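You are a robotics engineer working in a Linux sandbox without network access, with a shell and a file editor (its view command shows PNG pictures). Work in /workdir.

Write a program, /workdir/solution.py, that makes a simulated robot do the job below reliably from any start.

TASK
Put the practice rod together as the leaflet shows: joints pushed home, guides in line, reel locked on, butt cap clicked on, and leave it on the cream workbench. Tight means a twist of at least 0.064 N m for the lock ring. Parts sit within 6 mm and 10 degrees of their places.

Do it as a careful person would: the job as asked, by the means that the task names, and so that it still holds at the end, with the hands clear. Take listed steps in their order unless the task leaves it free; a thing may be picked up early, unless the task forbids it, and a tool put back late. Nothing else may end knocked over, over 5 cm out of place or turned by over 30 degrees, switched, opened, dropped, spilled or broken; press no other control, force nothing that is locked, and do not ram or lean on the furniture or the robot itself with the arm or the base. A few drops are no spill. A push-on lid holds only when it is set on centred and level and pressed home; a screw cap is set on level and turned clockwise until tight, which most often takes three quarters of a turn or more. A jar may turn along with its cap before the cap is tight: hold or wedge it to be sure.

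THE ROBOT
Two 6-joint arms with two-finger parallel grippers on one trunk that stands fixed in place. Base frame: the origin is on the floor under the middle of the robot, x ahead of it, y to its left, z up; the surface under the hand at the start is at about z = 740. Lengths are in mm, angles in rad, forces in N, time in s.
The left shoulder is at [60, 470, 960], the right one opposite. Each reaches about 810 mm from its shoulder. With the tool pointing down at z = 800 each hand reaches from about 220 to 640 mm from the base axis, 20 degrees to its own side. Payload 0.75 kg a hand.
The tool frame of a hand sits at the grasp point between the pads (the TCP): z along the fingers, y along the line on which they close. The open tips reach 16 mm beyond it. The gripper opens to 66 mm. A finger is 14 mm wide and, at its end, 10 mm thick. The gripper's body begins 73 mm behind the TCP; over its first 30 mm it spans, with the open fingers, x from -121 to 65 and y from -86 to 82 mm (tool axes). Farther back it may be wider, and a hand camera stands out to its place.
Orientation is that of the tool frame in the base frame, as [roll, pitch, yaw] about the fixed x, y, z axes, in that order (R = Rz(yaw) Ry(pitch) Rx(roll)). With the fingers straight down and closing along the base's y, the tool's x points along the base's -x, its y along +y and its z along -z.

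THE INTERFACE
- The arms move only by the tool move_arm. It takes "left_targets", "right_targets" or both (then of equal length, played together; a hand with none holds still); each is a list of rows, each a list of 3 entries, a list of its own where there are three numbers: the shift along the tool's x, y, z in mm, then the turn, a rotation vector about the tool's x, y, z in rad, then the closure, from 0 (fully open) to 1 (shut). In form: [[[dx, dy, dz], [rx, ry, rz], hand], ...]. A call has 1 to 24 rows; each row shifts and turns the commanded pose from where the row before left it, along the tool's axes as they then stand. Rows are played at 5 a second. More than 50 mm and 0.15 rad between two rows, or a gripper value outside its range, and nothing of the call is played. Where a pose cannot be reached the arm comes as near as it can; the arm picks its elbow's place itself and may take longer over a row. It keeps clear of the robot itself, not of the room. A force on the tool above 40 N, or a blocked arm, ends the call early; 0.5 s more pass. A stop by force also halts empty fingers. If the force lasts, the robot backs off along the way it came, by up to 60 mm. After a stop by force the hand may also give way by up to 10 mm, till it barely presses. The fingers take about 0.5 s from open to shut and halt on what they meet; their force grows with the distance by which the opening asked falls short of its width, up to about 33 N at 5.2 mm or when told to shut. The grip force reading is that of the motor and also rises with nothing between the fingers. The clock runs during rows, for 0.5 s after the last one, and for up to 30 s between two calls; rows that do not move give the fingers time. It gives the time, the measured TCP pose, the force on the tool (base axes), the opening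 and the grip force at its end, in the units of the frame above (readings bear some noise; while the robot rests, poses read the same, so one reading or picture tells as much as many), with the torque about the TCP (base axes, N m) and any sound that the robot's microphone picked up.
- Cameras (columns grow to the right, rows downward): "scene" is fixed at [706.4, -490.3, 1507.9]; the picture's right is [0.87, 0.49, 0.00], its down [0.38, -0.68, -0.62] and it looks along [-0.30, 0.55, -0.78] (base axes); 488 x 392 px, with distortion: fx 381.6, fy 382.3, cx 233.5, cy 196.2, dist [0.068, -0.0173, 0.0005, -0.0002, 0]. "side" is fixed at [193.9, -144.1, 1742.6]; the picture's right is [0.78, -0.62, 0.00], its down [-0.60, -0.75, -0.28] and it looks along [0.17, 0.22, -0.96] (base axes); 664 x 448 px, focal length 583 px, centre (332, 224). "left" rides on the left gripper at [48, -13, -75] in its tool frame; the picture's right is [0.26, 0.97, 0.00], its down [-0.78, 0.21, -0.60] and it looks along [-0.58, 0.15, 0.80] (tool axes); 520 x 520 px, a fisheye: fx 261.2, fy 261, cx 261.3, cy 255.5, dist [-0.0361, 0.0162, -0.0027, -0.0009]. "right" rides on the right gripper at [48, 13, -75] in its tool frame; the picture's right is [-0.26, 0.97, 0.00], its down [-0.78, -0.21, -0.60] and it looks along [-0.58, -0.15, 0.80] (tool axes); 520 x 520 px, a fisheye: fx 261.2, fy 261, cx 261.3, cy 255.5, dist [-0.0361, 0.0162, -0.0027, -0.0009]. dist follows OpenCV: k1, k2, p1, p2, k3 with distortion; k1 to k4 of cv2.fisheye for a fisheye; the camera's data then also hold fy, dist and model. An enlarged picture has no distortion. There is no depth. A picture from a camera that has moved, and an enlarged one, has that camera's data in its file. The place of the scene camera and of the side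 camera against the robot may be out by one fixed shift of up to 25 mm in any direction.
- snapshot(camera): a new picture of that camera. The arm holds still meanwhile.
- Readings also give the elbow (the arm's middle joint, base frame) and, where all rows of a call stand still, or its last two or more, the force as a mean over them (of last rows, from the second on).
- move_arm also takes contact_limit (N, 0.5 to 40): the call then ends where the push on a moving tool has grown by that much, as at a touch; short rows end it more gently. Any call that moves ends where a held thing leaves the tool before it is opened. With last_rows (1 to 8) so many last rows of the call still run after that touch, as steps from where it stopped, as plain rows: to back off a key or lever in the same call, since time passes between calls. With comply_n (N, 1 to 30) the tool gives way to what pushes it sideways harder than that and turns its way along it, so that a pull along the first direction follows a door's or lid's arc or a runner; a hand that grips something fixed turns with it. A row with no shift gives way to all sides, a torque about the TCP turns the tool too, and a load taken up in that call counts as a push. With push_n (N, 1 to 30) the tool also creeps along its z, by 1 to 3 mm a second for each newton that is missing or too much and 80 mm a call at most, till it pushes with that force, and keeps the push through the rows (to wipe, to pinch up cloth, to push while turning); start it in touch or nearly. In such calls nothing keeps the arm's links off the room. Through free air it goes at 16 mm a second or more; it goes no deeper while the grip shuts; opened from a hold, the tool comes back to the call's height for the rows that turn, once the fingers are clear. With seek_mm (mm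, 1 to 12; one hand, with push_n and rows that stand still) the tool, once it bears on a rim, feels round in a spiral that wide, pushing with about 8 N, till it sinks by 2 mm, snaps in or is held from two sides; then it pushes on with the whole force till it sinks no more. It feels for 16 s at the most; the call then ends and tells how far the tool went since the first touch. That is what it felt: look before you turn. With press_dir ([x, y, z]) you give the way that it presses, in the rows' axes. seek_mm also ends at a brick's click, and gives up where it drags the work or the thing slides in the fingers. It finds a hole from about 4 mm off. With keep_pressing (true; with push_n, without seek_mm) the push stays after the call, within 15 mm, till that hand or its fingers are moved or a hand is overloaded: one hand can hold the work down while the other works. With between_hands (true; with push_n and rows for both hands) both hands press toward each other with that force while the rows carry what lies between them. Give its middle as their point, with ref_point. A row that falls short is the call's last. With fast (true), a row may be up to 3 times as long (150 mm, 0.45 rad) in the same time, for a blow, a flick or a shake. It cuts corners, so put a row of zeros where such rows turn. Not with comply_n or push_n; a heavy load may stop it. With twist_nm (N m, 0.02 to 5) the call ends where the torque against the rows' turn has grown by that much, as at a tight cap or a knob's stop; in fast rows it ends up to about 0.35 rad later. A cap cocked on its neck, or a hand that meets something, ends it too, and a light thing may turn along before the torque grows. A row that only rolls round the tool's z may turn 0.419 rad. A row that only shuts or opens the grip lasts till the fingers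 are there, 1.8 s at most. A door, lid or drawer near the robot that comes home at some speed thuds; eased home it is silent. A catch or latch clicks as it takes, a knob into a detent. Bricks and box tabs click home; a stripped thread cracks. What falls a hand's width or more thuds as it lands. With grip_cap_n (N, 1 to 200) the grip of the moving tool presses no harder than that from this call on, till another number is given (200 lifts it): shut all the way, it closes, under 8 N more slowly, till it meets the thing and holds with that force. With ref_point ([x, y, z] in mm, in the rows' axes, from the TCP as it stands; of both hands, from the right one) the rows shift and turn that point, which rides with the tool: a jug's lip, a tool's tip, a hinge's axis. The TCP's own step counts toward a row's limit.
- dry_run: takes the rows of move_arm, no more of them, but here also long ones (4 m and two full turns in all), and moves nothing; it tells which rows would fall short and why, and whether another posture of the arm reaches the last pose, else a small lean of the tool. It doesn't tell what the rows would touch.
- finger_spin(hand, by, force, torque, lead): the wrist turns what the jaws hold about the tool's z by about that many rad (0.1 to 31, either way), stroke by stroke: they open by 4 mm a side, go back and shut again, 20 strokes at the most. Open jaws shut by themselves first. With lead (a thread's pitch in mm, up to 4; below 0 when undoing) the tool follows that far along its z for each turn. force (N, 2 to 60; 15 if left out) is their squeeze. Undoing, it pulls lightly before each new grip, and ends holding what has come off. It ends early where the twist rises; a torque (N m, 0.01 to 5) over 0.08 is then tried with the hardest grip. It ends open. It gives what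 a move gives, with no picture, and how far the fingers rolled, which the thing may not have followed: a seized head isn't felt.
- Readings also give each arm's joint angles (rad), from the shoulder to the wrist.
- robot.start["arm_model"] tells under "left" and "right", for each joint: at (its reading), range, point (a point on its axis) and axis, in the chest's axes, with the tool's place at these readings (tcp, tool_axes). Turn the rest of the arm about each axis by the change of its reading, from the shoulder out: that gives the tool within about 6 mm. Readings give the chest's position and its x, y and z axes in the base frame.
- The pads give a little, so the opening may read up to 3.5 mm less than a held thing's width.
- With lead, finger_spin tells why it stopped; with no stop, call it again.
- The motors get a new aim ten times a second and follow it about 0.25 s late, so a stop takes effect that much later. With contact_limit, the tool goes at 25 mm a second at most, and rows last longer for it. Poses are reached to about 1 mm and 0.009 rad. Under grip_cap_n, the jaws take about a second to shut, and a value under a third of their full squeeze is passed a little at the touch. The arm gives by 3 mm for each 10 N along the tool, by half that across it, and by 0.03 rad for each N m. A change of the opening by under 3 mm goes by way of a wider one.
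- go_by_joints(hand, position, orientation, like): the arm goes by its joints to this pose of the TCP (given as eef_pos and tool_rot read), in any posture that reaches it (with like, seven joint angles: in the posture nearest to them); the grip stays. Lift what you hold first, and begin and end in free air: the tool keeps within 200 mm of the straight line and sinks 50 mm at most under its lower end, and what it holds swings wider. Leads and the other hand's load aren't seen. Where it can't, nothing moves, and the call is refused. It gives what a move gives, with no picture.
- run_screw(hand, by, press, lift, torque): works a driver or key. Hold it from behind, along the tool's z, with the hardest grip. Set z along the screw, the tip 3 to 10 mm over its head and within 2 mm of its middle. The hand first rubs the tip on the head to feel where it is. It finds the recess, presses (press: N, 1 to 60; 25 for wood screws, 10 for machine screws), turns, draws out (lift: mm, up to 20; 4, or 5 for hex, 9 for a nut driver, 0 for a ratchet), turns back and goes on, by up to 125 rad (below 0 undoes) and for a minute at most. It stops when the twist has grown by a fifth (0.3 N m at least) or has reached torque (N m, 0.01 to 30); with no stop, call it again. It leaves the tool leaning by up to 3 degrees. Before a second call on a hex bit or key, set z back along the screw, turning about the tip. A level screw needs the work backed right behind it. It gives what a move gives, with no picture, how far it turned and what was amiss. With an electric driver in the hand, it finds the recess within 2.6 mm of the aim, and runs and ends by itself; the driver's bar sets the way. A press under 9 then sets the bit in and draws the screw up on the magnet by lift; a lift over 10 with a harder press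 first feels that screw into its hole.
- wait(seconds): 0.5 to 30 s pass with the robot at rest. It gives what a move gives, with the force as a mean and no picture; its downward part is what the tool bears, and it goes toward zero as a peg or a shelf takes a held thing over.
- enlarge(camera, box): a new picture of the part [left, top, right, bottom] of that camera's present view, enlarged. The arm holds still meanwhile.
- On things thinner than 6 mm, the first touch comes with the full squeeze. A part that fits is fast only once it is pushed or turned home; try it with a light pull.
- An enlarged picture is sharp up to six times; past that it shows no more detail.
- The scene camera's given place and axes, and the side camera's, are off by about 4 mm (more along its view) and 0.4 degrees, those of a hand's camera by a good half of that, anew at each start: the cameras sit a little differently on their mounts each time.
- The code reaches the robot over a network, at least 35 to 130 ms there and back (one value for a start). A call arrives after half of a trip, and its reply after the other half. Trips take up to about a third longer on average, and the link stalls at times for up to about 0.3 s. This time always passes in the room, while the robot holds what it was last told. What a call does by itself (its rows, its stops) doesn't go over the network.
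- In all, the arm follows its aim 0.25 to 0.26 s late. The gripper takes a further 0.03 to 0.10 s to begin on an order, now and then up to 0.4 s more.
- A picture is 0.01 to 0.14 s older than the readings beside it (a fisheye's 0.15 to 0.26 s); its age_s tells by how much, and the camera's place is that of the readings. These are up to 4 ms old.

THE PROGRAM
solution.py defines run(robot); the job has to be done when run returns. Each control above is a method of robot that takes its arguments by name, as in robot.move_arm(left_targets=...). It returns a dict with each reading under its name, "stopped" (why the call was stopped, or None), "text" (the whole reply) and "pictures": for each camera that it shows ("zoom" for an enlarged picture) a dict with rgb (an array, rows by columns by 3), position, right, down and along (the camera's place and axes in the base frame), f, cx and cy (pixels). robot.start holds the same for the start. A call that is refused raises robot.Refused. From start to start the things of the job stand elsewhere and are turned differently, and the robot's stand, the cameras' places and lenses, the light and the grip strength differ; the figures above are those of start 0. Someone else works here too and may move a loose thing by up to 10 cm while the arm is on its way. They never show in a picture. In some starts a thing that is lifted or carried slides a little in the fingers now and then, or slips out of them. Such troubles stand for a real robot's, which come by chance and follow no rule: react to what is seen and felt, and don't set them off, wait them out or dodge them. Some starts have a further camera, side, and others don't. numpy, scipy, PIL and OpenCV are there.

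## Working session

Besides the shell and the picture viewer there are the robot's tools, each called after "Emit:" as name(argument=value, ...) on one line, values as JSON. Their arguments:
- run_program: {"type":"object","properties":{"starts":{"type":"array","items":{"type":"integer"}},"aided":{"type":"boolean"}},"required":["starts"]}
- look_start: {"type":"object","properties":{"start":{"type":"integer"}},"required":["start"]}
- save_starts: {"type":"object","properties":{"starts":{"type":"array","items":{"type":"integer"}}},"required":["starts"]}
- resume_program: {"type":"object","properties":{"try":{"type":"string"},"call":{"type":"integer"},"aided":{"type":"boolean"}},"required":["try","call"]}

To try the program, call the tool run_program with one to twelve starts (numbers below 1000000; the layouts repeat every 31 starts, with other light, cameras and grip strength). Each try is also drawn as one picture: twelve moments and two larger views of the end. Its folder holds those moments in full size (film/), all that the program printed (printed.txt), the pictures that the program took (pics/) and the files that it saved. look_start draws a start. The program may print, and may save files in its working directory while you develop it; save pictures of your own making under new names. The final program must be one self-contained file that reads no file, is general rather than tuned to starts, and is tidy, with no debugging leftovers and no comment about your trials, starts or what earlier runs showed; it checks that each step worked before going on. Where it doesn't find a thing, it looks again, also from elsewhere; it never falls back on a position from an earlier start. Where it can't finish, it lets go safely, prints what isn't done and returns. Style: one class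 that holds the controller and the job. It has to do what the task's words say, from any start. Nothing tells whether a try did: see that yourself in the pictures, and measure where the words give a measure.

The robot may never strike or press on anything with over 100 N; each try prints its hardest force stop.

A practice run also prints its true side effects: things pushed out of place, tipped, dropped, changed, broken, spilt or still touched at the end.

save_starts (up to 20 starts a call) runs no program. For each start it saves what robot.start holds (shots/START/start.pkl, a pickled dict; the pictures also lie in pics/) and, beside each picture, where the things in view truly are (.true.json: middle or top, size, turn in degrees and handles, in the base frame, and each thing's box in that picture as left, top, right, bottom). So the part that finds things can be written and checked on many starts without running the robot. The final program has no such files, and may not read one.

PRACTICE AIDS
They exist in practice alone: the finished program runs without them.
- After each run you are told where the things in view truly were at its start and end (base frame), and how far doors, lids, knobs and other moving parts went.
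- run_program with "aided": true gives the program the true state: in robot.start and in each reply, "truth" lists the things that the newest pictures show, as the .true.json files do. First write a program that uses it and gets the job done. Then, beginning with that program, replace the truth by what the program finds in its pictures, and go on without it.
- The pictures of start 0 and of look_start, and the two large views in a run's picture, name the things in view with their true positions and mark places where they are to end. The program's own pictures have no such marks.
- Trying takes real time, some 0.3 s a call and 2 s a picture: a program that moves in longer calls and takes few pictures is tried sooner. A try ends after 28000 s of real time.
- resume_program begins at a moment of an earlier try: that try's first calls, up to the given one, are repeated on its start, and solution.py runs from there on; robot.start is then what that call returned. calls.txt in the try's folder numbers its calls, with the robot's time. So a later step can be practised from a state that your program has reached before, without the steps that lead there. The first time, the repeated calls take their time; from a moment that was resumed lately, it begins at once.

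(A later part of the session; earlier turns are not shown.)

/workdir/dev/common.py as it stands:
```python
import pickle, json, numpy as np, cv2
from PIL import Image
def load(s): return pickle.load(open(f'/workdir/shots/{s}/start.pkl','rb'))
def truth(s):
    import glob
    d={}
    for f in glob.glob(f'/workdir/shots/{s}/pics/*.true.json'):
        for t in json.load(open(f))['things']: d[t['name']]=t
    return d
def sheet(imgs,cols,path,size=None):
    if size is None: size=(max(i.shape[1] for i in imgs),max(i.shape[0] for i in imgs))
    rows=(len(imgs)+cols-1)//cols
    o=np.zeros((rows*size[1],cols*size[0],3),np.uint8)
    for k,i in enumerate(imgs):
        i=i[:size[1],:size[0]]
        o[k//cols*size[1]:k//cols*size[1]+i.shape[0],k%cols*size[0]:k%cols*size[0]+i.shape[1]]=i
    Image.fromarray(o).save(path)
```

View /workdir/v/s1.png

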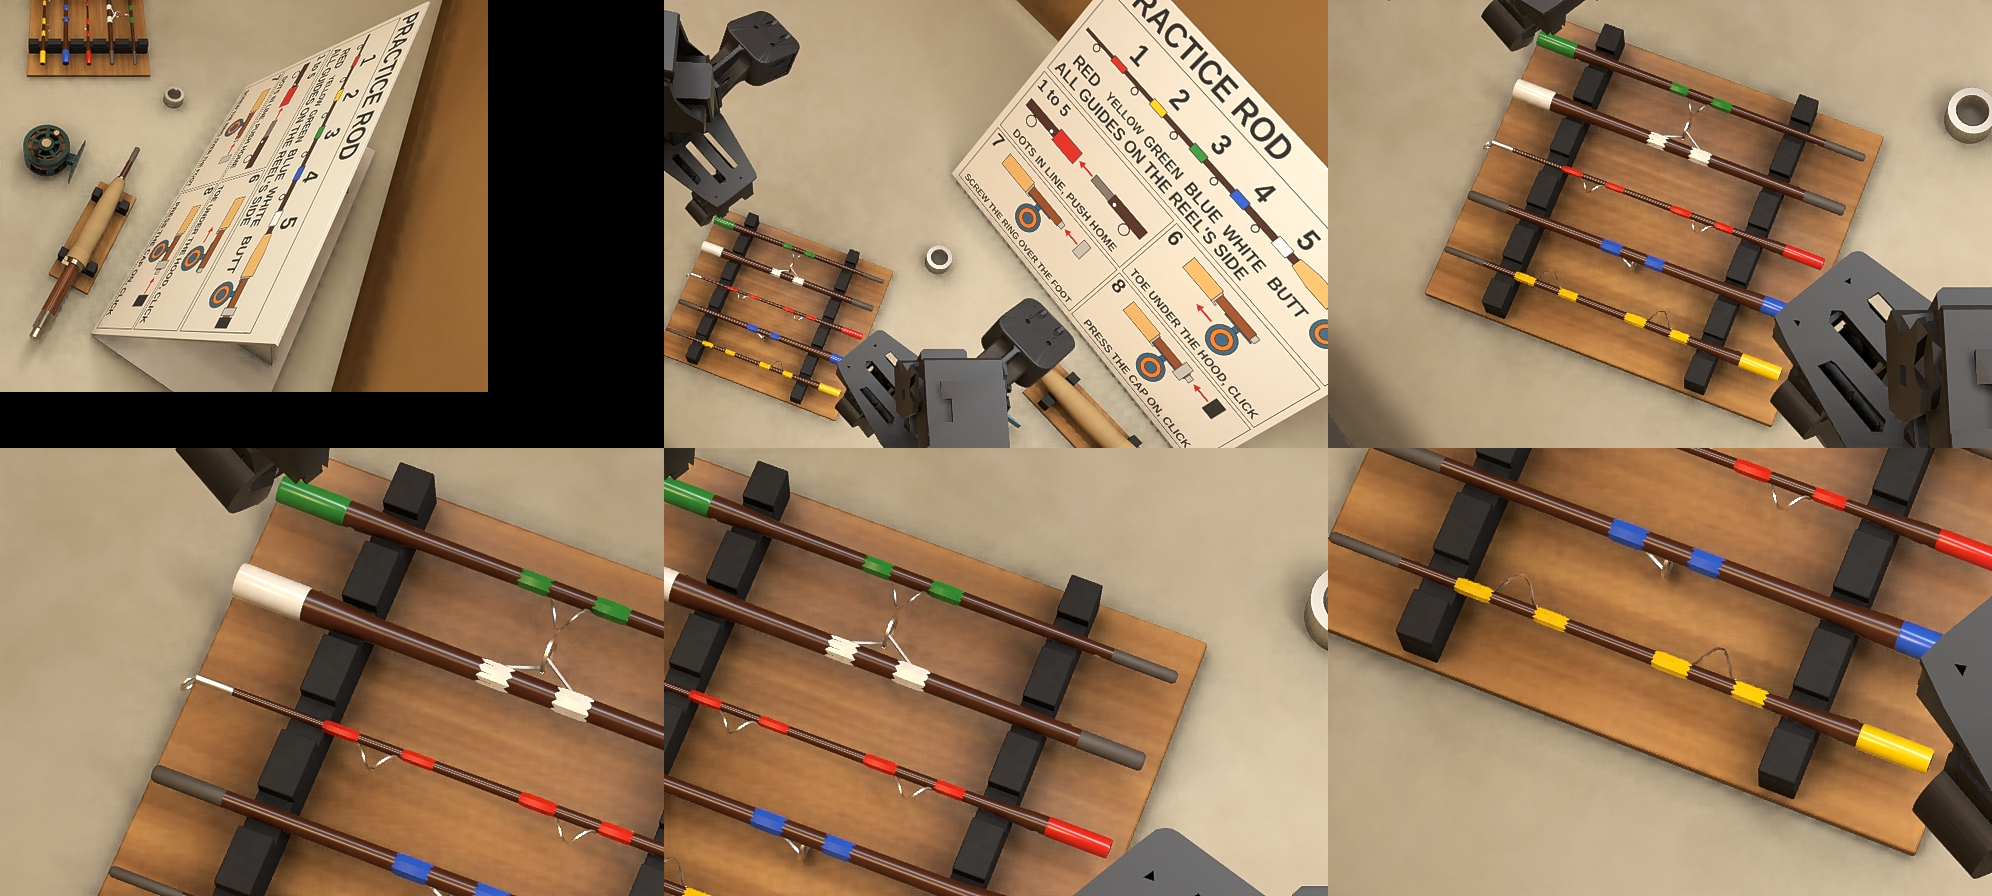

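View /workdir/v/s2.png

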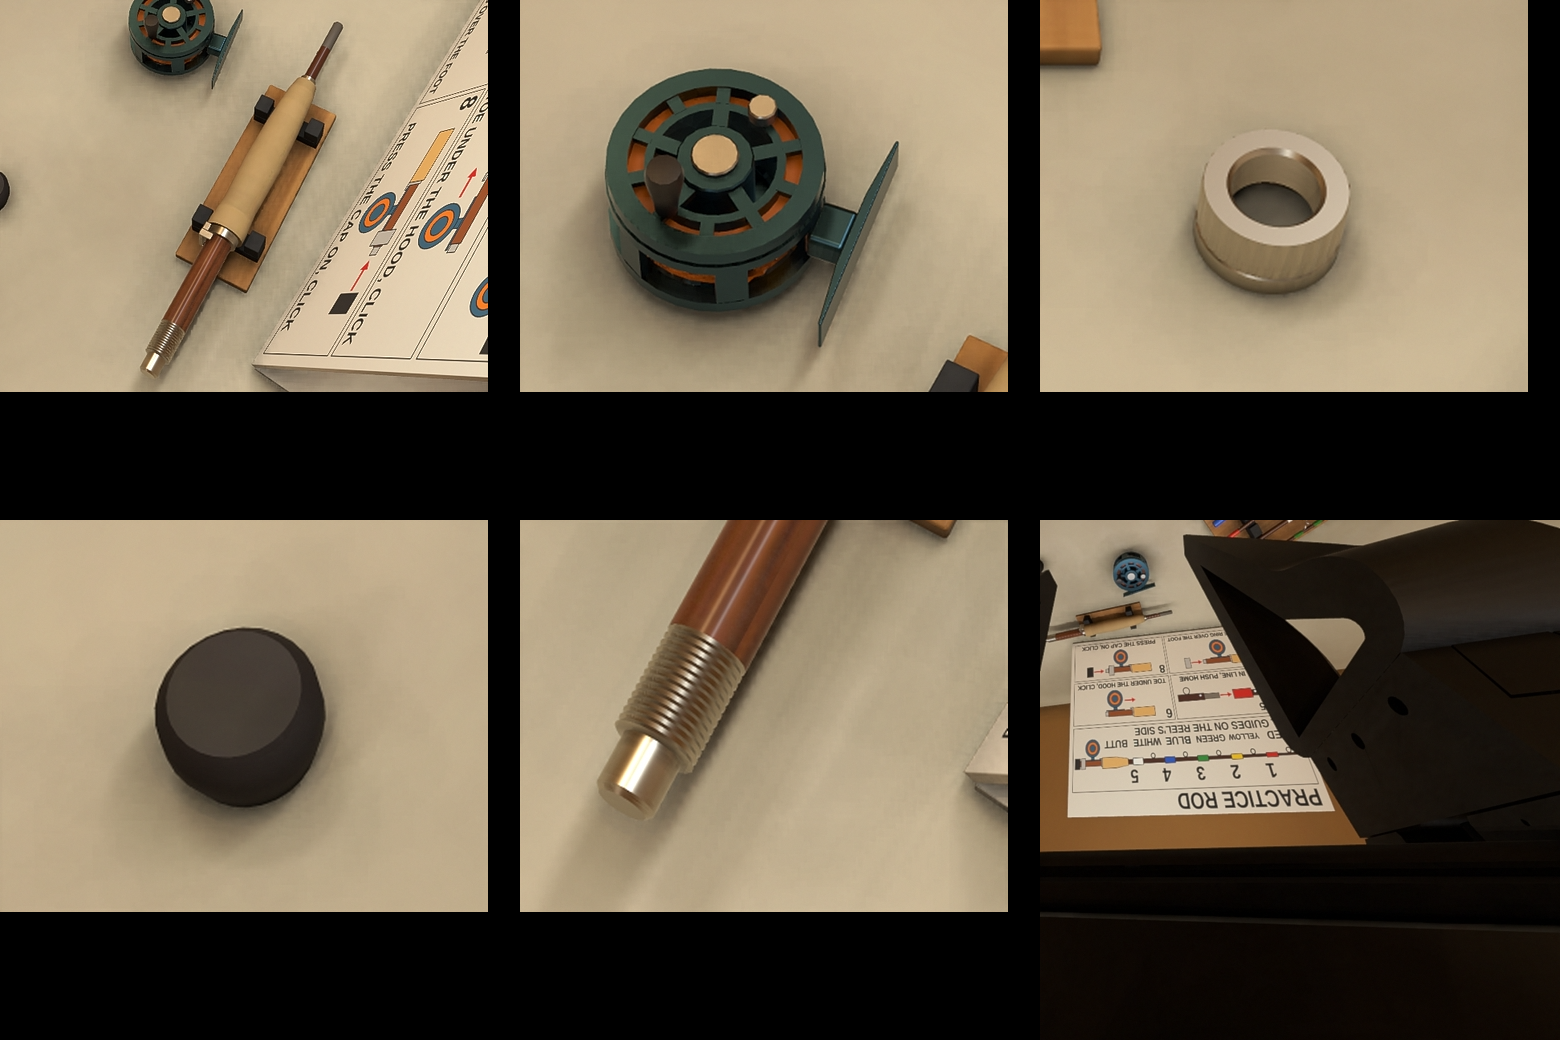

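```bash
cd /workdir; cat > solution.py <<'E'
import numpy as np
def run(robot):
    import json
    print(json.dumps(robot.start['arm_model']))
    for cam,box in [('scene',[245,20,475,245]),('scene',[270,45,380,125]),('scene',[360,75,470,160]),('scene',[250,90,350,190]),('scene',[325,115,450,240])]:
        r=robot.enlarge(camera=cam,box=box)
E
cd dev; python3 -c "
from common import *
T=[truth(s) for s in range(31)]
for n in ['red','yellow','green','blue','white']:
    o=[]
    for t in T:
        r=t['section rest']; s=t[n+'-banded rod section']
        a=np.radians(r['yaw']); d=np.array(s['centre'])-r['centre']
        o.append([d[0]*np.cos(a)+d[1]*np.sin(a),-d[0]*np.sin(a)+d[1]*np.cos(a),s['centre'][2],(s['yaw']-r['yaw'])%360]+s['foot_top_z'])
    o=np.array(o); print(n,o.mean(0).round(1),o.std(0).round(1))
for s,t in enumerate(T):
    print(s,t['cream workbench']['top'],t['cream workbench']['size'],t['cork-gripped butt section']['centre'],t['cork-gripped butt section']['yaw'],t['lock ring']['centre'],t['butt cap']['centre'], load(s)['pictures']['side']['position'],load(s)['pictures']['side']['f'])
"
```

```text
red [ -2.2  -2.9 764.    2.9 759.  769. ] [0.4 0.4 0.  0.3 0.  0. ]
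yellow [ -0.  -64.3 764.  178.4 759.  770. ] [0.3 0.4 0.  0.5 0.  0. ]
green [2.000e-01 6.370e+01 7.650e+02 1.274e+02 7.590e+02 7.710e+02] [  0.6   0.4   0.  171.8   0.    0. ]
blue [  0.  -33.9 758.   90.  746.  771. ] [0.3 0.4 0.  0.  0.  0. ]
white [1.000e-01 4.170e+01 7.660e+02 1.812e+02 7.570e+02 7.750e+02] [0.5 0.5 0.  0.4 0.  0. ]
0 [525.0, -20.0, 740.0] [1420.0, 680.0] [570.0, -181.0, 766.0] -88.0 [570.0, 69.0, 748.0] [418.0, -268.0, 750.0] [ 193.9 -144.1 1742.6] 583.3
1 [525.0, -70.0, 740.0] [1420.0, 680.0] [541.0, -200.0, 766.0] -87.0 [482.0, -82.0, 748.0] [562.0, 14.0, 750.0] [ 123.7 -206.8 1731.7] 615.4
2 [625.0, -20.0, 740.0] [1420.0, 680.0] [589.0, -249.0, 766.0] -101.0 [549.0, -43.0, 748.0] [495.0, -268.0, 750.0] [ 331.1 -138.4 1772.9] 544.3
3 [575.0, 30.0, 740.0] [1420.0, 680.0] [576.0, -197.0, 766.0] -85.0 [469.0, -116.0, 748.0] [473.0, -227.0, 750.0] [ 539.1  -39.6 1751. ] 367.5
4 [525.0, 30.0, 740.0] [1420.0, 680.0] [551.0, -153.0, 766.0] -94.0 [411.0, -102.0, 748.0] [335.0, -197.0, 750.0] [ 206.6 -210.  1747.1] 554.5
5 [675.0, -20.0, 740.0] [1420.0, 680.0] [687.0, -274.0, 766.0] -74.0 [452.0, -265.0, 748.0] [469.0, -72.0, 750.0] [ 384.4    2.8 1829.7] 384.1
6 [575.0, 30.0, 740.0] [1420.0, 680.0] [631.0, -178.0, 766.0] -81.0 [345.0, -57.0, 748.0] [485.0, -271.0, 750.0] [ 235.5   42.6 1820.7] 441.2
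7 [575.0, -70.0, 740.0] [1420.0, 680.0] [543.0, -327.0, 766.0] -93.0 [410.0, 5.0, 748.0] [405.0, -79.0, 750.0] [ 286.8  139.7 1747.6] 452.4
8 [575.0, -70.0, 740.0] [1420.0, 680.0] [592.0, -268.0, 766.0] -88.0 [425.0, -175.0, 748.0] [386.0, -334.0, 750.0] [  74.4 -199.2 2108.9] 615.4
9 [525.0, -20.0, 740.0] [1420.0, 680.0] [542.0, -161.0, 766.0] -91.0 [497.0, 70.0, 748.0] [425.0, 19.0, 750.0] [ -81.1   53.2 2062. ] 615.4
10 [525.0, -20.0, 740.0] [1420.0, 680.0] [498.0, -258.0, 766.0] -91.0 [404.0, 100.0, 748.0] [285.0, -316.0, 750.0] [  25.8   -1.8 1753.7] 496.2
11 [575.0, 30.0, 740.0] [1420.0, 680.0] [585.0, -180.0, 766.0] -90.0 [480.0, -94.0, 748.0] [521.0, -318.0, 750.0] [ 175.4 -435.1 2000.5] 615.4
12 [625.0, 80.0, 740.0] [1420.0, 680.0] [630.0, -56.0, 766.0] -92.0 [578.0, 67.0, 748.0] [565.0, -17.0, 750.0] [ 223.8   45.2 1749.2] 460.4
13 [625.0, 30.0, 740.0] [1420.0, 680.0] [640.0, -106.0, 766.0] -93.0 [440.0, -178.0, 748.0] [517.0, -123.0, 750.0] [ 265.9 -105.3 1721.6] 596.9
14 [525.0, 80.0, 740.0] [1420.0, 680.0] [557.0, -110.0, 766.0] -87.0 [307.0, 133.0, 748.0] [439.0, -95.0, 750.0] [ -55.7  136.7 2070.3] 615.4
15 [575.0, 30.0, 740.0] [1420.0, 680.0] [600.0, -180.0, 766.0] -86.0 [473.0, -227.0, 748.0] [406.0, -259.0, 750.0] [ 172.6  -70.4 1778.4] 566.4
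16 [575.0, 30.0, 740.0] [1420.0, 680.0] [578.0, -209.0, 766.0] -83.0 [511.0, 17.0, 748.0] [586.0, 33.0, 750.0] [ 271.8  120.2 1766.4] 321.0
17 [525.0, 130.0, 740.0] [1420.0, 680.0] [550.0, -18.0, 766.0] -86.0 [583.0, 202.0, 748.0] [402.0, -39.0, 750.0] [ 101.    11.4 2086.3] 615.4
18 [575.0, 30.0, 740.0] [1420.0, 680.0] [555.0, -178.0, 766.0] -88.0 [472.0, 92.0, 748.0] [273.0, -79.0, 750.0] [ 283.1   34.3 1756.2] 403.5
19 [575.0, 80.0, 740.0] [1420.0, 680.0] [592.0, -60.0, 766.0] -98.0 [446.0, -138.0, 748.0] [501.0, -289.0, 750.0] [  67.3 -295.4 2048.4] 615.4
20 [675.0, 30.0, 740.0] [1420.0, 680.0] [687.0, -159.0, 766.0] -91.0 [562.0, -9.0, 748.0] [599.0, -255.0, 750.0] [ 319.2  232.9 1783.3] 489.1
21 [575.0, -20.0, 740.0] [1420.0, 680.0] [611.0, -249.0, 766.0] -91.0 [372.0, 54.0, 748.0] [369.0, -159.0, 750.0] [ 243.2 -212.6 1773.5] 598.4
22 [525.0, -70.0, 740.0] [1420.0, 680.0] [521.0, -255.0, 766.0] -86.0 [299.0, -304.0, 748.0] [345.0, -447.0, 750.0] [   9.1 -335.5 2049.9] 615.4
23 [575.0, 30.0, 740.0] [1420.0, 680.0] [580.0, -147.0, 766.0] -84.0 [350.0, -213.0, 748.0] [403.0, -91.0, 750.0] [  52.3   10.4 2063.9] 615.4
24 [525.0, 30.0, 740.0] [1420.0, 680.0] [505.0, -197.0, 766.0] -114.0 [398.0, -53.0, 748.0] [364.0, -190.0, 750.0] [ -22.8  164.8 1732.9] 502.6
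25 [525.0, -20.0, 740.0] [1420.0, 680.0] [509.0, -282.0, 766.0] -100.0 [280.0, -83.0, 748.0] [349.0, -51.0, 750.0] [ 164.2   76.8 1762.7] 367.7
26 [625.0, -20.0, 740.0] [1420.0, 680.0] [617.0, -212.0, 766.0] -93.0 [490.0, -44.0, 748.0] [479.0, -370.0, 750.0] [ 139.1  -22.1 1749.7] 530.4
27 [575.0, 30.0, 740.0] [1420.0, 680.0] [632.0, -176.0, 766.0] -95.0 [590.0, 237.0, 748.0] [367.0, -103.0, 750.0] [ 260.9 -134.2 1781.4] 599.3
28 [575.0, -20.0, 740.0] [1420.0, 680.0] [549.0, -260.0, 766.0] -104.0 [479.0, -57.0, 748.0] [665.0, -327.0, 750.0] [ 250.1 -287.7 1774.2] 530.5
29 [525.0, 80.0, 740.0] [1420.0, 680.0] [517.0, -31.0, 766.0] -85.0 [462.0, 182.0, 748.0] [391.0, -99.0, 750.0] [  70.6  200.2 1699.4] 442.0
30 [575.0, 80.0, 740.0] [1420.0, 680.0] [567.0, -154.0, 766.0] -85.0 [381.0, -5.0, 748.0] [422.0, -207.0, 750.0] [  50.2 -254.1 2046.6] 615.4
```

Emit:
run_program(starts=[2])

```text
start 2: the program ran to its end; ended at 1 s after 5 calls; force stops 0; side effects: none; picture: runs/004_start2/film.png
truly, at the start (base frame, mm): cream workbench top [625.0, -20.0, 740.0], turned -90.0 degrees; red-banded rod section middle [492.0, 223.0, 764.0], turned -50.0 degrees; yellow-banded rod section middle [444.0, 185.0, 764.0], turned 125.0 degrees; green-banded rod section middle [546.0, 261.0, 765.0], turned -53.0 degrees; blue-banded rod section middle [468.0, 203.0, 758.0], turned 37.0 degrees; white-banded rod section middle [529.0, 248.0, 766.0], turned 128.0 degrees; cork-gripped butt section middle [589.0, -249.0, 766.0], turned -101.0 degrees; small fly reel middle [425.0, -28.0, 758.0], turned 115.0 degrees; lock ring middle [549.0, -43.0, 748.0], turned 89.0 degrees; butt cap middle [495.0, -268.0, 750.0], turned 126.0 degrees; section rest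 middle [495.0, 223.0, 754.0], turned -53.0 degrees; blue small fly reel spool middle [419.0, -27.0, 775.0], turned to 0.0 degrees (shut 0.0, open 360.0)
truly, at the end (base frame, mm): cream workbench top [625.0, -20.0, 740.0], turned -90.0 degrees; red-banded rod section middle [492.0, 223.0, 764.0], turned -50.0 degrees; yellow-banded rod section middle [444.0, 185.0, 764.0], turned 125.0 degrees; green-banded rod section middle [546.0, 261.0, 765.0], turned -53.0 degrees; blue-banded rod section middle [468.0, 203.0, 758.0], turned 37.0 degrees; white-banded rod section middle [529.0, 248.0, 766.0], turned 128.0 degrees; cork-gripped butt section middle [589.0, -249.0, 766.0], turned -101.0 degrees; small fly reel middle [425.0, -28.0, 758.0], turned 115.0 degrees; lock ring middle [549.0, -43.0, 748.0], turned 89.0 degrees; butt cap middle [495.0, -268.0, 750.0], turned 126.0 degrees; section rest middle [495.0, 223.0, 754.0], turned -53.0 degrees; blue small fly reel spool middle [419.0, -27.0, 775.0], turned to 0.0 degrees (shut 0.0, open 360.0)
truly, parts that move: blue small fly reel spool turns from 0 (shut) to 360 (open) degrees: 0 at the start, 0 to 0 on the way, 0 at the end
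{"left": {"at": [0.7182, 0.1946, 0.0, 1.60553, 0.00209, 1.35438, 0.71663], "range": [[-3.05433, 3.05433], [-1.81514, 1.22173], [0.0, 0.0], [0.03491, 3.10669], [-3.05433, 3.05433], [-1.8326, 2.19911], [-3.05433, 3.05433]], "point": [[60.0, 470.0, -48.0], [60.0, 470.0, 0.0], [60.0, 470.0, 0.0], [147.7, 393.4, 282.8], [294.3, 265.2, 237.4], [367.7, 201.1, 214.6], [366.5, 201.9, 109.9]], "axis": [[0.0, 0.0, -1.0], [0.658, 0.753, 0.0], [0.0, 0.0, 0.0], [0.658, 0.753, 0.0], [-0.7333, 0.6408, 0.2273], [0.6577, 0.7533, -0.002], [0.0111, -0.007, 0.9999]], "slides": [false, false, false, false, false, false, false], "tcp": [365.5, 202.6, 14.9], "tool_axes": [[-0.9999, 0.0004, 0.0103], [0.0004, 1.0, 0.007], [-0.0103, 0.007, -0.9999]]}, "right": {"at": [1.0821, 0.45955, 0.0, 1.03306, 0.00157, 1.6612, 1.07879], "range": [[-3.05433, 3.05433], [-1.81514, 1.22173], [0.0, 0.0], [0.03491, 3.10669], [-3.05433, 3.05433], [-1.8326, 2.19911], [-3.05433, 3.05433]], "point": [[60.0, -470.0, -48.1], [60.0, -470.0, 0.0], [60.0, -470.0, 0.0], [147.5, -305.4, 242.5], [241.1, -129.3, 258.1], [287.9, -41.3, 265.9], [287.2, -42.4, 161.1]], "axis": [[0.0, 0.0, 1.0], [-0.883, 0.4694, 0.0], [0.0, 0.0, 0.0], [-0.883, 0.4694, 0.0], [0.468, 0.8803, 0.078], [-0.883, 0.4693, 0.0015], [-0.0071, -0.0101, -0.9999]], "slides": [false, false, false, false, false, false, false], "tcp": [286.6, -43.3, 66.1], "tool_axes": [[-1.0, -0.0026, 0.0063], [-0.0027, 0.9999, -0.0101], [-0.0063, -0.0101, -0.9999]]}}
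```

```bash
cd /workdir/dev; python3 -c "
from common import *
import glob
fs=sorted(glob.glob('../runs/004_start2/pics/*zoom*.png'))
ims=[np.array(Image.open(f).convert('RGB')) for f in fs]
sheet(ims[:6],3,'../v/s1.png')
ims=[]
for s in range(31):
    im=load(s)['pictures']['side']['rgb'].copy(); im=cv2.resize(im,None,fx=.5,fy=.5,interpolation=cv2.INTER_AREA)
    cv2.putText(im,str(s),(5,25),0,0.8,(255,0,0),2); ims.append(im)
sheet(ims[:30],6,'../v/s2.png')
"; du -sh /workdir; df -h /workdir | tail -1
```

```text
154M	/workdir
/dev/vda        252G  1.5G   80G   2% /
```

View /workdir/v/s1.png

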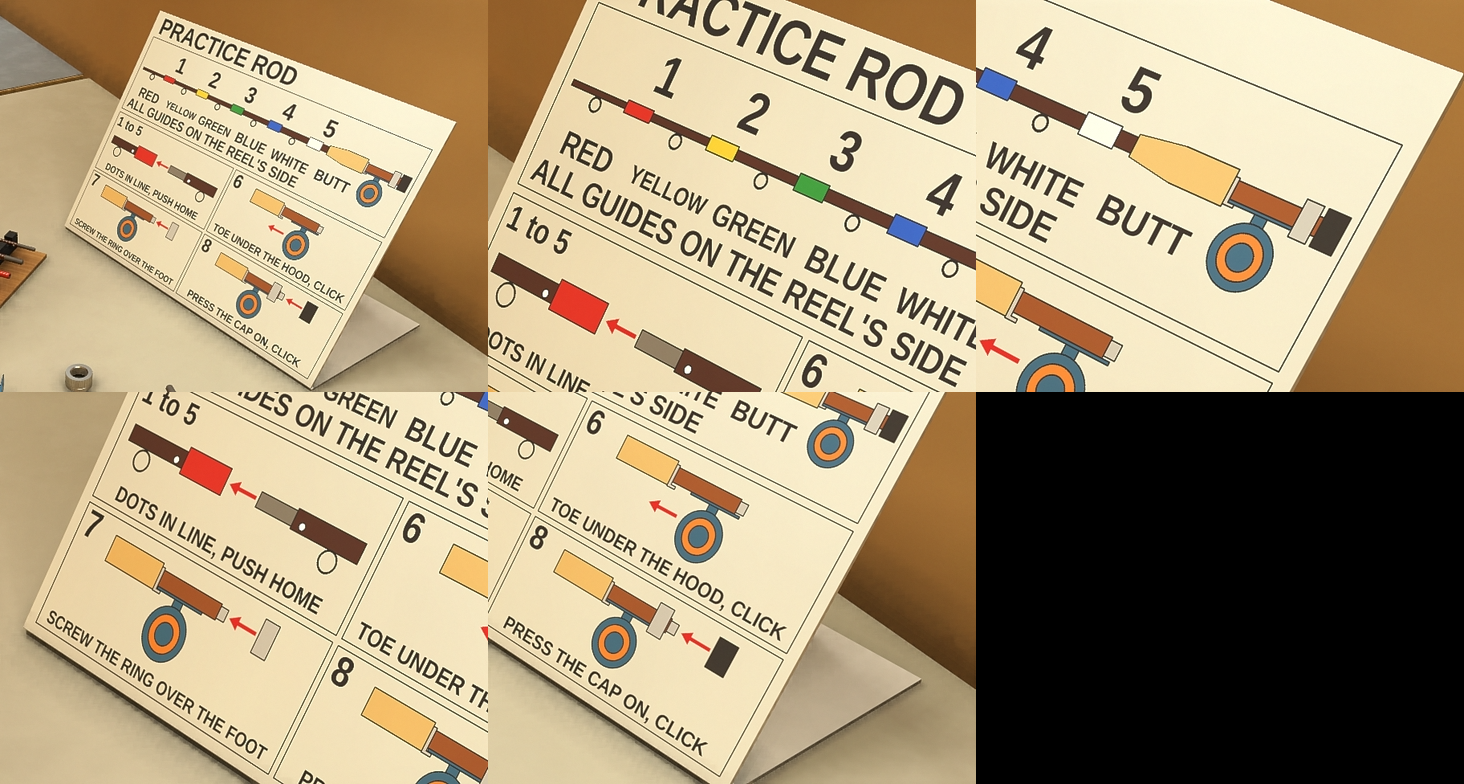

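View /workdir/v/s2.png

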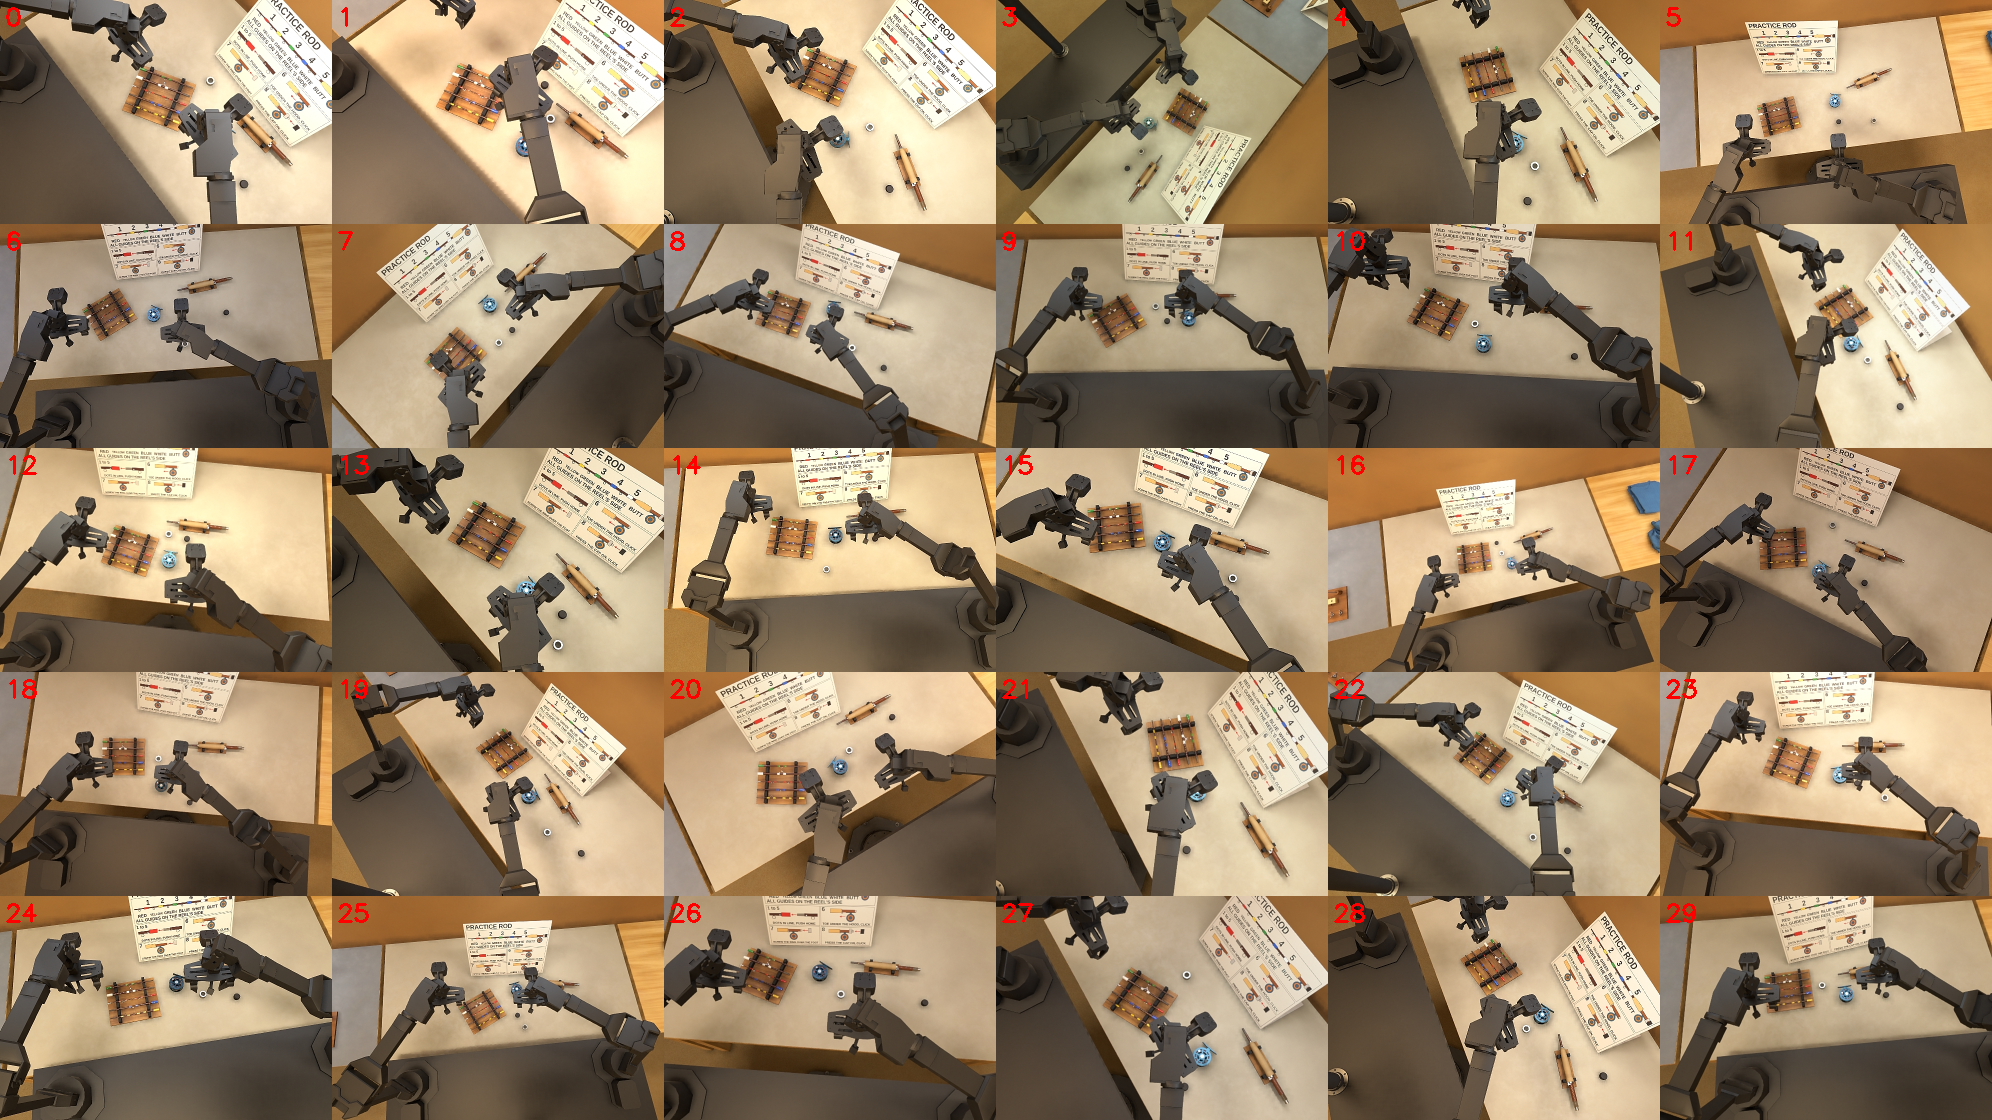

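```bash
cd /workdir
cat > dev/lib0.py <<'E'
import time
import numpy as np, cv2
from scipy.spatial.transform import Rotation as Rot
np.set_printoptions(precision=2,suppress=True,linewidth=200)
def rv(v): return Rot.from_rotvec(v).as_matrix()
def lg(R): return Rot.from_matrix(R).as_rotvec()
def unit(v): v=np.asarray(v,float); return v/np.linalg.norm(v)
def pose(R,p):
    T=np.eye(4); T[:3,:3]=R; T[:3,3]=p; return T
def frame(z,x):
    z=unit(z); x=unit(np.asarray(x,float)-z*np.dot(x,z)); return np.column_stack([x,np.cross(z,x),z])
class Bot:
    def __init__(s,robot):
        s.robot=robot; s.r=robot.start
        s.cmd={h:s.read(h) for h in('left','right')}
        s.grip={h:0.0 for h in s.cmd}
    def read(s,h): return pose(Rot.from_euler('xyz',s.r[h+'_tool_rot']).as_matrix(),s.r[h+'_eef_pos'])
    def move(s,goals,step=40,turn=.12,hold=0,grips={},**kw):
        n=1
        for h,T in goals.items():
            n=max(n,np.linalg.norm(T[:3,3]-s.cmd[h][:3,3])/step,np.linalg.norm(lg(s.cmd[h][:3,:3].T@T[:3,:3]))/turn)
        n=int(np.ceil(n)); rows={}
        s.grip.update(grips)
        for h,T in goals.items():
            A=s.cmd[h]; w=lg(A[:3,:3].T@T[:3,:3])/n; d=(T[:3,3]-A[:3,3])/n; R=A[:3,:3]; rows[h]=[]
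            for i in range(n):
                rows[h].append([(R.T@d).tolist(),w.tolist(),s.grip[h]]); R=R@rv(w)
            rows[h]+=[[[0,0,0],[0,0,0],s.grip[h]]]*hold
            s.cmd[h]=T.copy()
        for i in range(0,n+hold,24):
            t=time.time()
            s.r=s.robot.move_arm(**{h+'_targets':r[i:i+24] for h,r in rows.items()},**kw)
            s.dt=time.time()-t
            if s.r['stopped']: print('STOP',s.r['stopped']); break
        return s.r
    def show(s,h,tag=''):
        T=s.read(h); C=s.cmd[h]
        print(tag,h,'t',s.r['clock'],'p',T[:3,3],'err',T[:3,3]-C[:3,3],'rot',np.degrees(lg(T[:3,:3]@C[:3,:3].T)),'F',s.r[h+'_force'],'M',s.r[h+'_moment'],'w',s.r[h+'_width'],s.r[h+'_grasp_force'],'dt %.1f'%s.dt,list(s.r.get('pictures',{})))
E
cat > dev/e1.py <<'E'
def run(robot):
    b=Bot(robot)
    D=frame([0,0,-1],[-1,0,0])
    b.move({'left':pose(D,[380,150,880]),'right':pose(D,[380,-200,900])}); b.show('left'); b.show('right'); print(b.r['text'])
    b.move({'left':b.cmd['left']},hold=2); b.show('left','still')
    t=time.time(); b.r=robot.wait(seconds=1); b.dt=time.time()-t; b.show('left','wait')
    for ax in range(3):
        for d in [1,1,1,1,1,1,-1,-1,-1,-1,-1,-1]:
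            T=b.cmd['left'].copy(); T[ax,3]+=d
            b.move({'left':T}); b.show('left','ax%d %d'%(ax,d))
    t=time.time(); r=robot.snapshot(camera='left'); print(time.time()-t,r['text'])
    t=time.time(); r=robot.enlarge(camera='left',box=[200,150,300,250]); print(time.time()-t,r['text'],{k:v for k,v in r['pictures']['zoom'].items() if k!='rgb'})
    t=time.time(); r=robot.dry_run(left_targets=[[[-600,0,0],[0,0,0],0]]); print(time.time()-t,r)
E
cat dev/lib0.py dev/e1.py > solution.py
```

```text
(no output)
```

Emit:
run_program(starts=[0])

```text
start 0: the program ran to its end; ended at 35 s after 42 calls; force stops 0; side effects: none; picture: runs/005_start0/film.png
truly, at the start (base frame, mm): cream workbench top [525.0, -20.0, 740.0], turned -90.0 degrees; red-banded rod section middle [388.0, 137.0, 764.0], turned -57.0 degrees; yellow-banded rod section middle [335.0, 105.0, 764.0], turned 118.0 degrees; green-banded rod section middle [447.0, 168.0, 765.0], turned -61.0 degrees; blue-banded rod section middle [362.0, 120.0, 758.0], turned 30.0 degrees; white-banded rod section middle [427.0, 157.0, 766.0], turned 121.0 degrees; cork-gripped butt section middle [570.0, -181.0, 766.0], turned -88.0 degrees; small fly reel middle [468.0, -103.0, 758.0], turned 153.0 degrees; lock ring middle [570.0, 69.0, 748.0], turned 116.0 degrees; butt cap middle [418.0, -268.0, 750.0], turned 110.0 degrees; section rest middle [391.0, 137.0, 754.0], turned -60.0 degrees; blue small fly reel spool middle [461.0, -106.0, 775.0], turned to 0.0 degrees (shut 0.0, open 360.0); blue small fly reel drag knob middle [461.0, -104.0, 743.0], turned to 0.0 degrees (shut 0.0, open 300.0); grip rest middle [569.0, -171.0, 752.0], turned -88.0 degrees; leaflet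 middle [733.0, -76.0, 873.0], turned -94.0 degrees
truly, at the end (base frame, mm): cream workbench top [525.0, -20.0, 740.0], turned -90.0 degrees; red-banded rod section middle [388.0, 137.0, 764.0], turned -57.0 degrees; yellow-banded rod section middle [335.0, 105.0, 764.0], turned 118.0 degrees; green-banded rod section middle [447.0, 168.0, 765.0], turned -61.0 degrees; blue-banded rod section middle [362.0, 120.0, 758.0], turned 30.0 degrees; white-banded rod section middle [427.0, 157.0, 766.0], turned 121.0 degrees; cork-gripped butt section middle [570.0, -181.0, 766.0], turned -88.0 degrees; small fly reel middle [468.0, -103.0, 758.0], turned 153.0 degrees; lock ring middle [570.0, 69.0, 748.0], turned 116.0 degrees; butt cap middle [418.0, -268.0, 750.0], turned 110.0 degrees; section rest middle [391.0, 137.0, 754.0], turned -60.0 degrees; blue small fly reel spool middle [461.0, -106.0, 775.0], turned to 0.0 degrees (shut 0.0, open 360.0); blue small fly reel drag knob middle [461.0, -104.0, 743.0], turned to 0.0 degrees (shut 0.0, open 300.0); grip rest middle [569.0, -171.0, 752.0], turned -88.0 degrees; leaflet middle [733.0, -76.0, 873.0], turned -94.0 degrees
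truly, parts that move: blue small fly reel spool turns from 0 (shut) to 360 (open) degrees: 0 at the start, 0 to 0 on the way, 0 at the end; blue small fly reel drag knob turns from 0 (shut) to 300 (open) degrees: 0 at the start, 0 to 0 on the way, 0 at the end
-4.4] rot [ 0.44  0.11 -0.02] F [-6.8, 6.2, -3.1] M [-0.2, -0.2, -0.01] w 65.9 0.0 dt 0.5 []
ax2 1 left t 25.1 p [379.8 151.9 876.7] err [-0.2  1.9 -4.3] rot [0.32 0.17 0.03] F [-6.4, 6.9, -3.0] M [-0.22, -0.17, -0.04] w 65.9 0.0 dt 0.5 []
ax2 1 left t 25.9 p [379.8 151.8 876.9] err [-0.2  1.8 -5.1] rot [0.32 0.17 0.03] F [-4.2, 5.4, -2.7] M [-0.25, -0.16, 0.0] w 65.9 0.1 dt 0.5 []
ax2 1 left t 26.8 p [379.5 152.  877.2] err [-0.5  2.  -5.8] rot [0.38 0.23 0.09] F [-6.6, 5.8, -2.8] M [-0.23, -0.21, 0.0] w 65.9 0.1 dt 0.5 []
ax2 1 left t 27.6 p [379.3 152.1 877. ] err [-0.7  2.1 -7. ] rot [0.49 0.23 0.09] F [-4.8, 4.5, -3.3] M [-0.21, -0.21, 0.03] w 65.9 0.0 dt 0.7 []
ax2 1 left t 28.4 p [379.9 151.1 878. ] err [-0.1  1.1 -7. ] rot [0.49 0.29 0.09] F [-5.4, 5.6, -3.5] M [-0.22, -0.2, -0.05] w 65.9 0.0 dt 1.3 []
ax2 1 left t 29.3 p [380.3 151.7 879.7] err [ 0.3  1.7 -6.3] rot [0.66 0.34 0.03] F [-5.2, 4.8, -3.9] M [-0.23, -0.2, -0.04] w 65.9 0.0 dt 0.7 []
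ax2 -1 left t 30.1 p [380.4 151.5 879.9] err [ 0.4  1.5 -5.1] rot [0.61 0.34 0.03] F [-4.9, 5.4, -1.7] M [-0.08, -0.08, 0.0] w 65.9 0.0 dt 0.6 []
ax2 -1 left t 30.9 p [380.5 151.3 880.1] err [ 0.5  1.3 -3.9] rot [0.61 0.23 0.03] F [-0.4, 0.5, 0.3] M [0.19, 0.22, 0.0] w 65.9 0.1 dt 0.6 []
ax2 -1 left t 31.7 p [380.6 151.2 880.1] err [ 0.6  1.2 -2.9] rot [0.61 0.23 0.03] F [0.2, -0.4, -0.1] M [0.18, 0.21, -0.03] w 65.9 0.0 dt 0.5 []
ax2 -1 left t 32.5 p [379.5 150.9 880. ] err [-0.5  0.9 -2. ] rot [0.32 0.06 0.03] F [0.8, 0.0, 0.7] M [0.2, 0.23, 0.01] w 65.9 0.0 dt 0.5 []
ax2 -1 left t 33.3 p [381.7 149.5 880.5] err [ 1.7 -0.5 -0.5] rot [ 0.21 -0.06  0.03] F [1.5, -1.8, 2.0] M [0.19, 0.24, -0.01] w 65.9 0.0 dt 0.5 []
ax2 -1 left t 34.1 p [382.1 149.1 880.4] err [ 2.1 -0.9  0.4] rot [ 0.09 -0.17  0.03] F [2.9, -2.3, 2.5] M [0.17, 0.21, -0.01] w 65.9 0.0 dt 1.2 []
1.271087646484375 taken
1.055185317993164 4.75 times; it has an f, cx and cy of its own {'position': array([333.2, 135.8, 953.3]), 'right': array([-0.26,  0.97,  0.  ]), 'down': array([0.77, 0.21, 0.6 ]), 'along': array([ 0.58,  0.15, -0.8 ]), 'f': 1240.4, 'cx': 319.4, 'cy': 545.7, 'age_s': 0.162}
0.33310508728027344 {'stopped': None, 'text': 'left hand would fall short: row 1 (row 1: the arm is stretched; short by 421.0 mm and 0.0 rad; no clear posture reaches the last pose from here)', 'left hand would fall short': 'row 1 (row 1: the arm is stretched; short by 421.0 mm and 0.0 rad; no clear posture reaches the last pose from here)', 'pictures': {}}
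```

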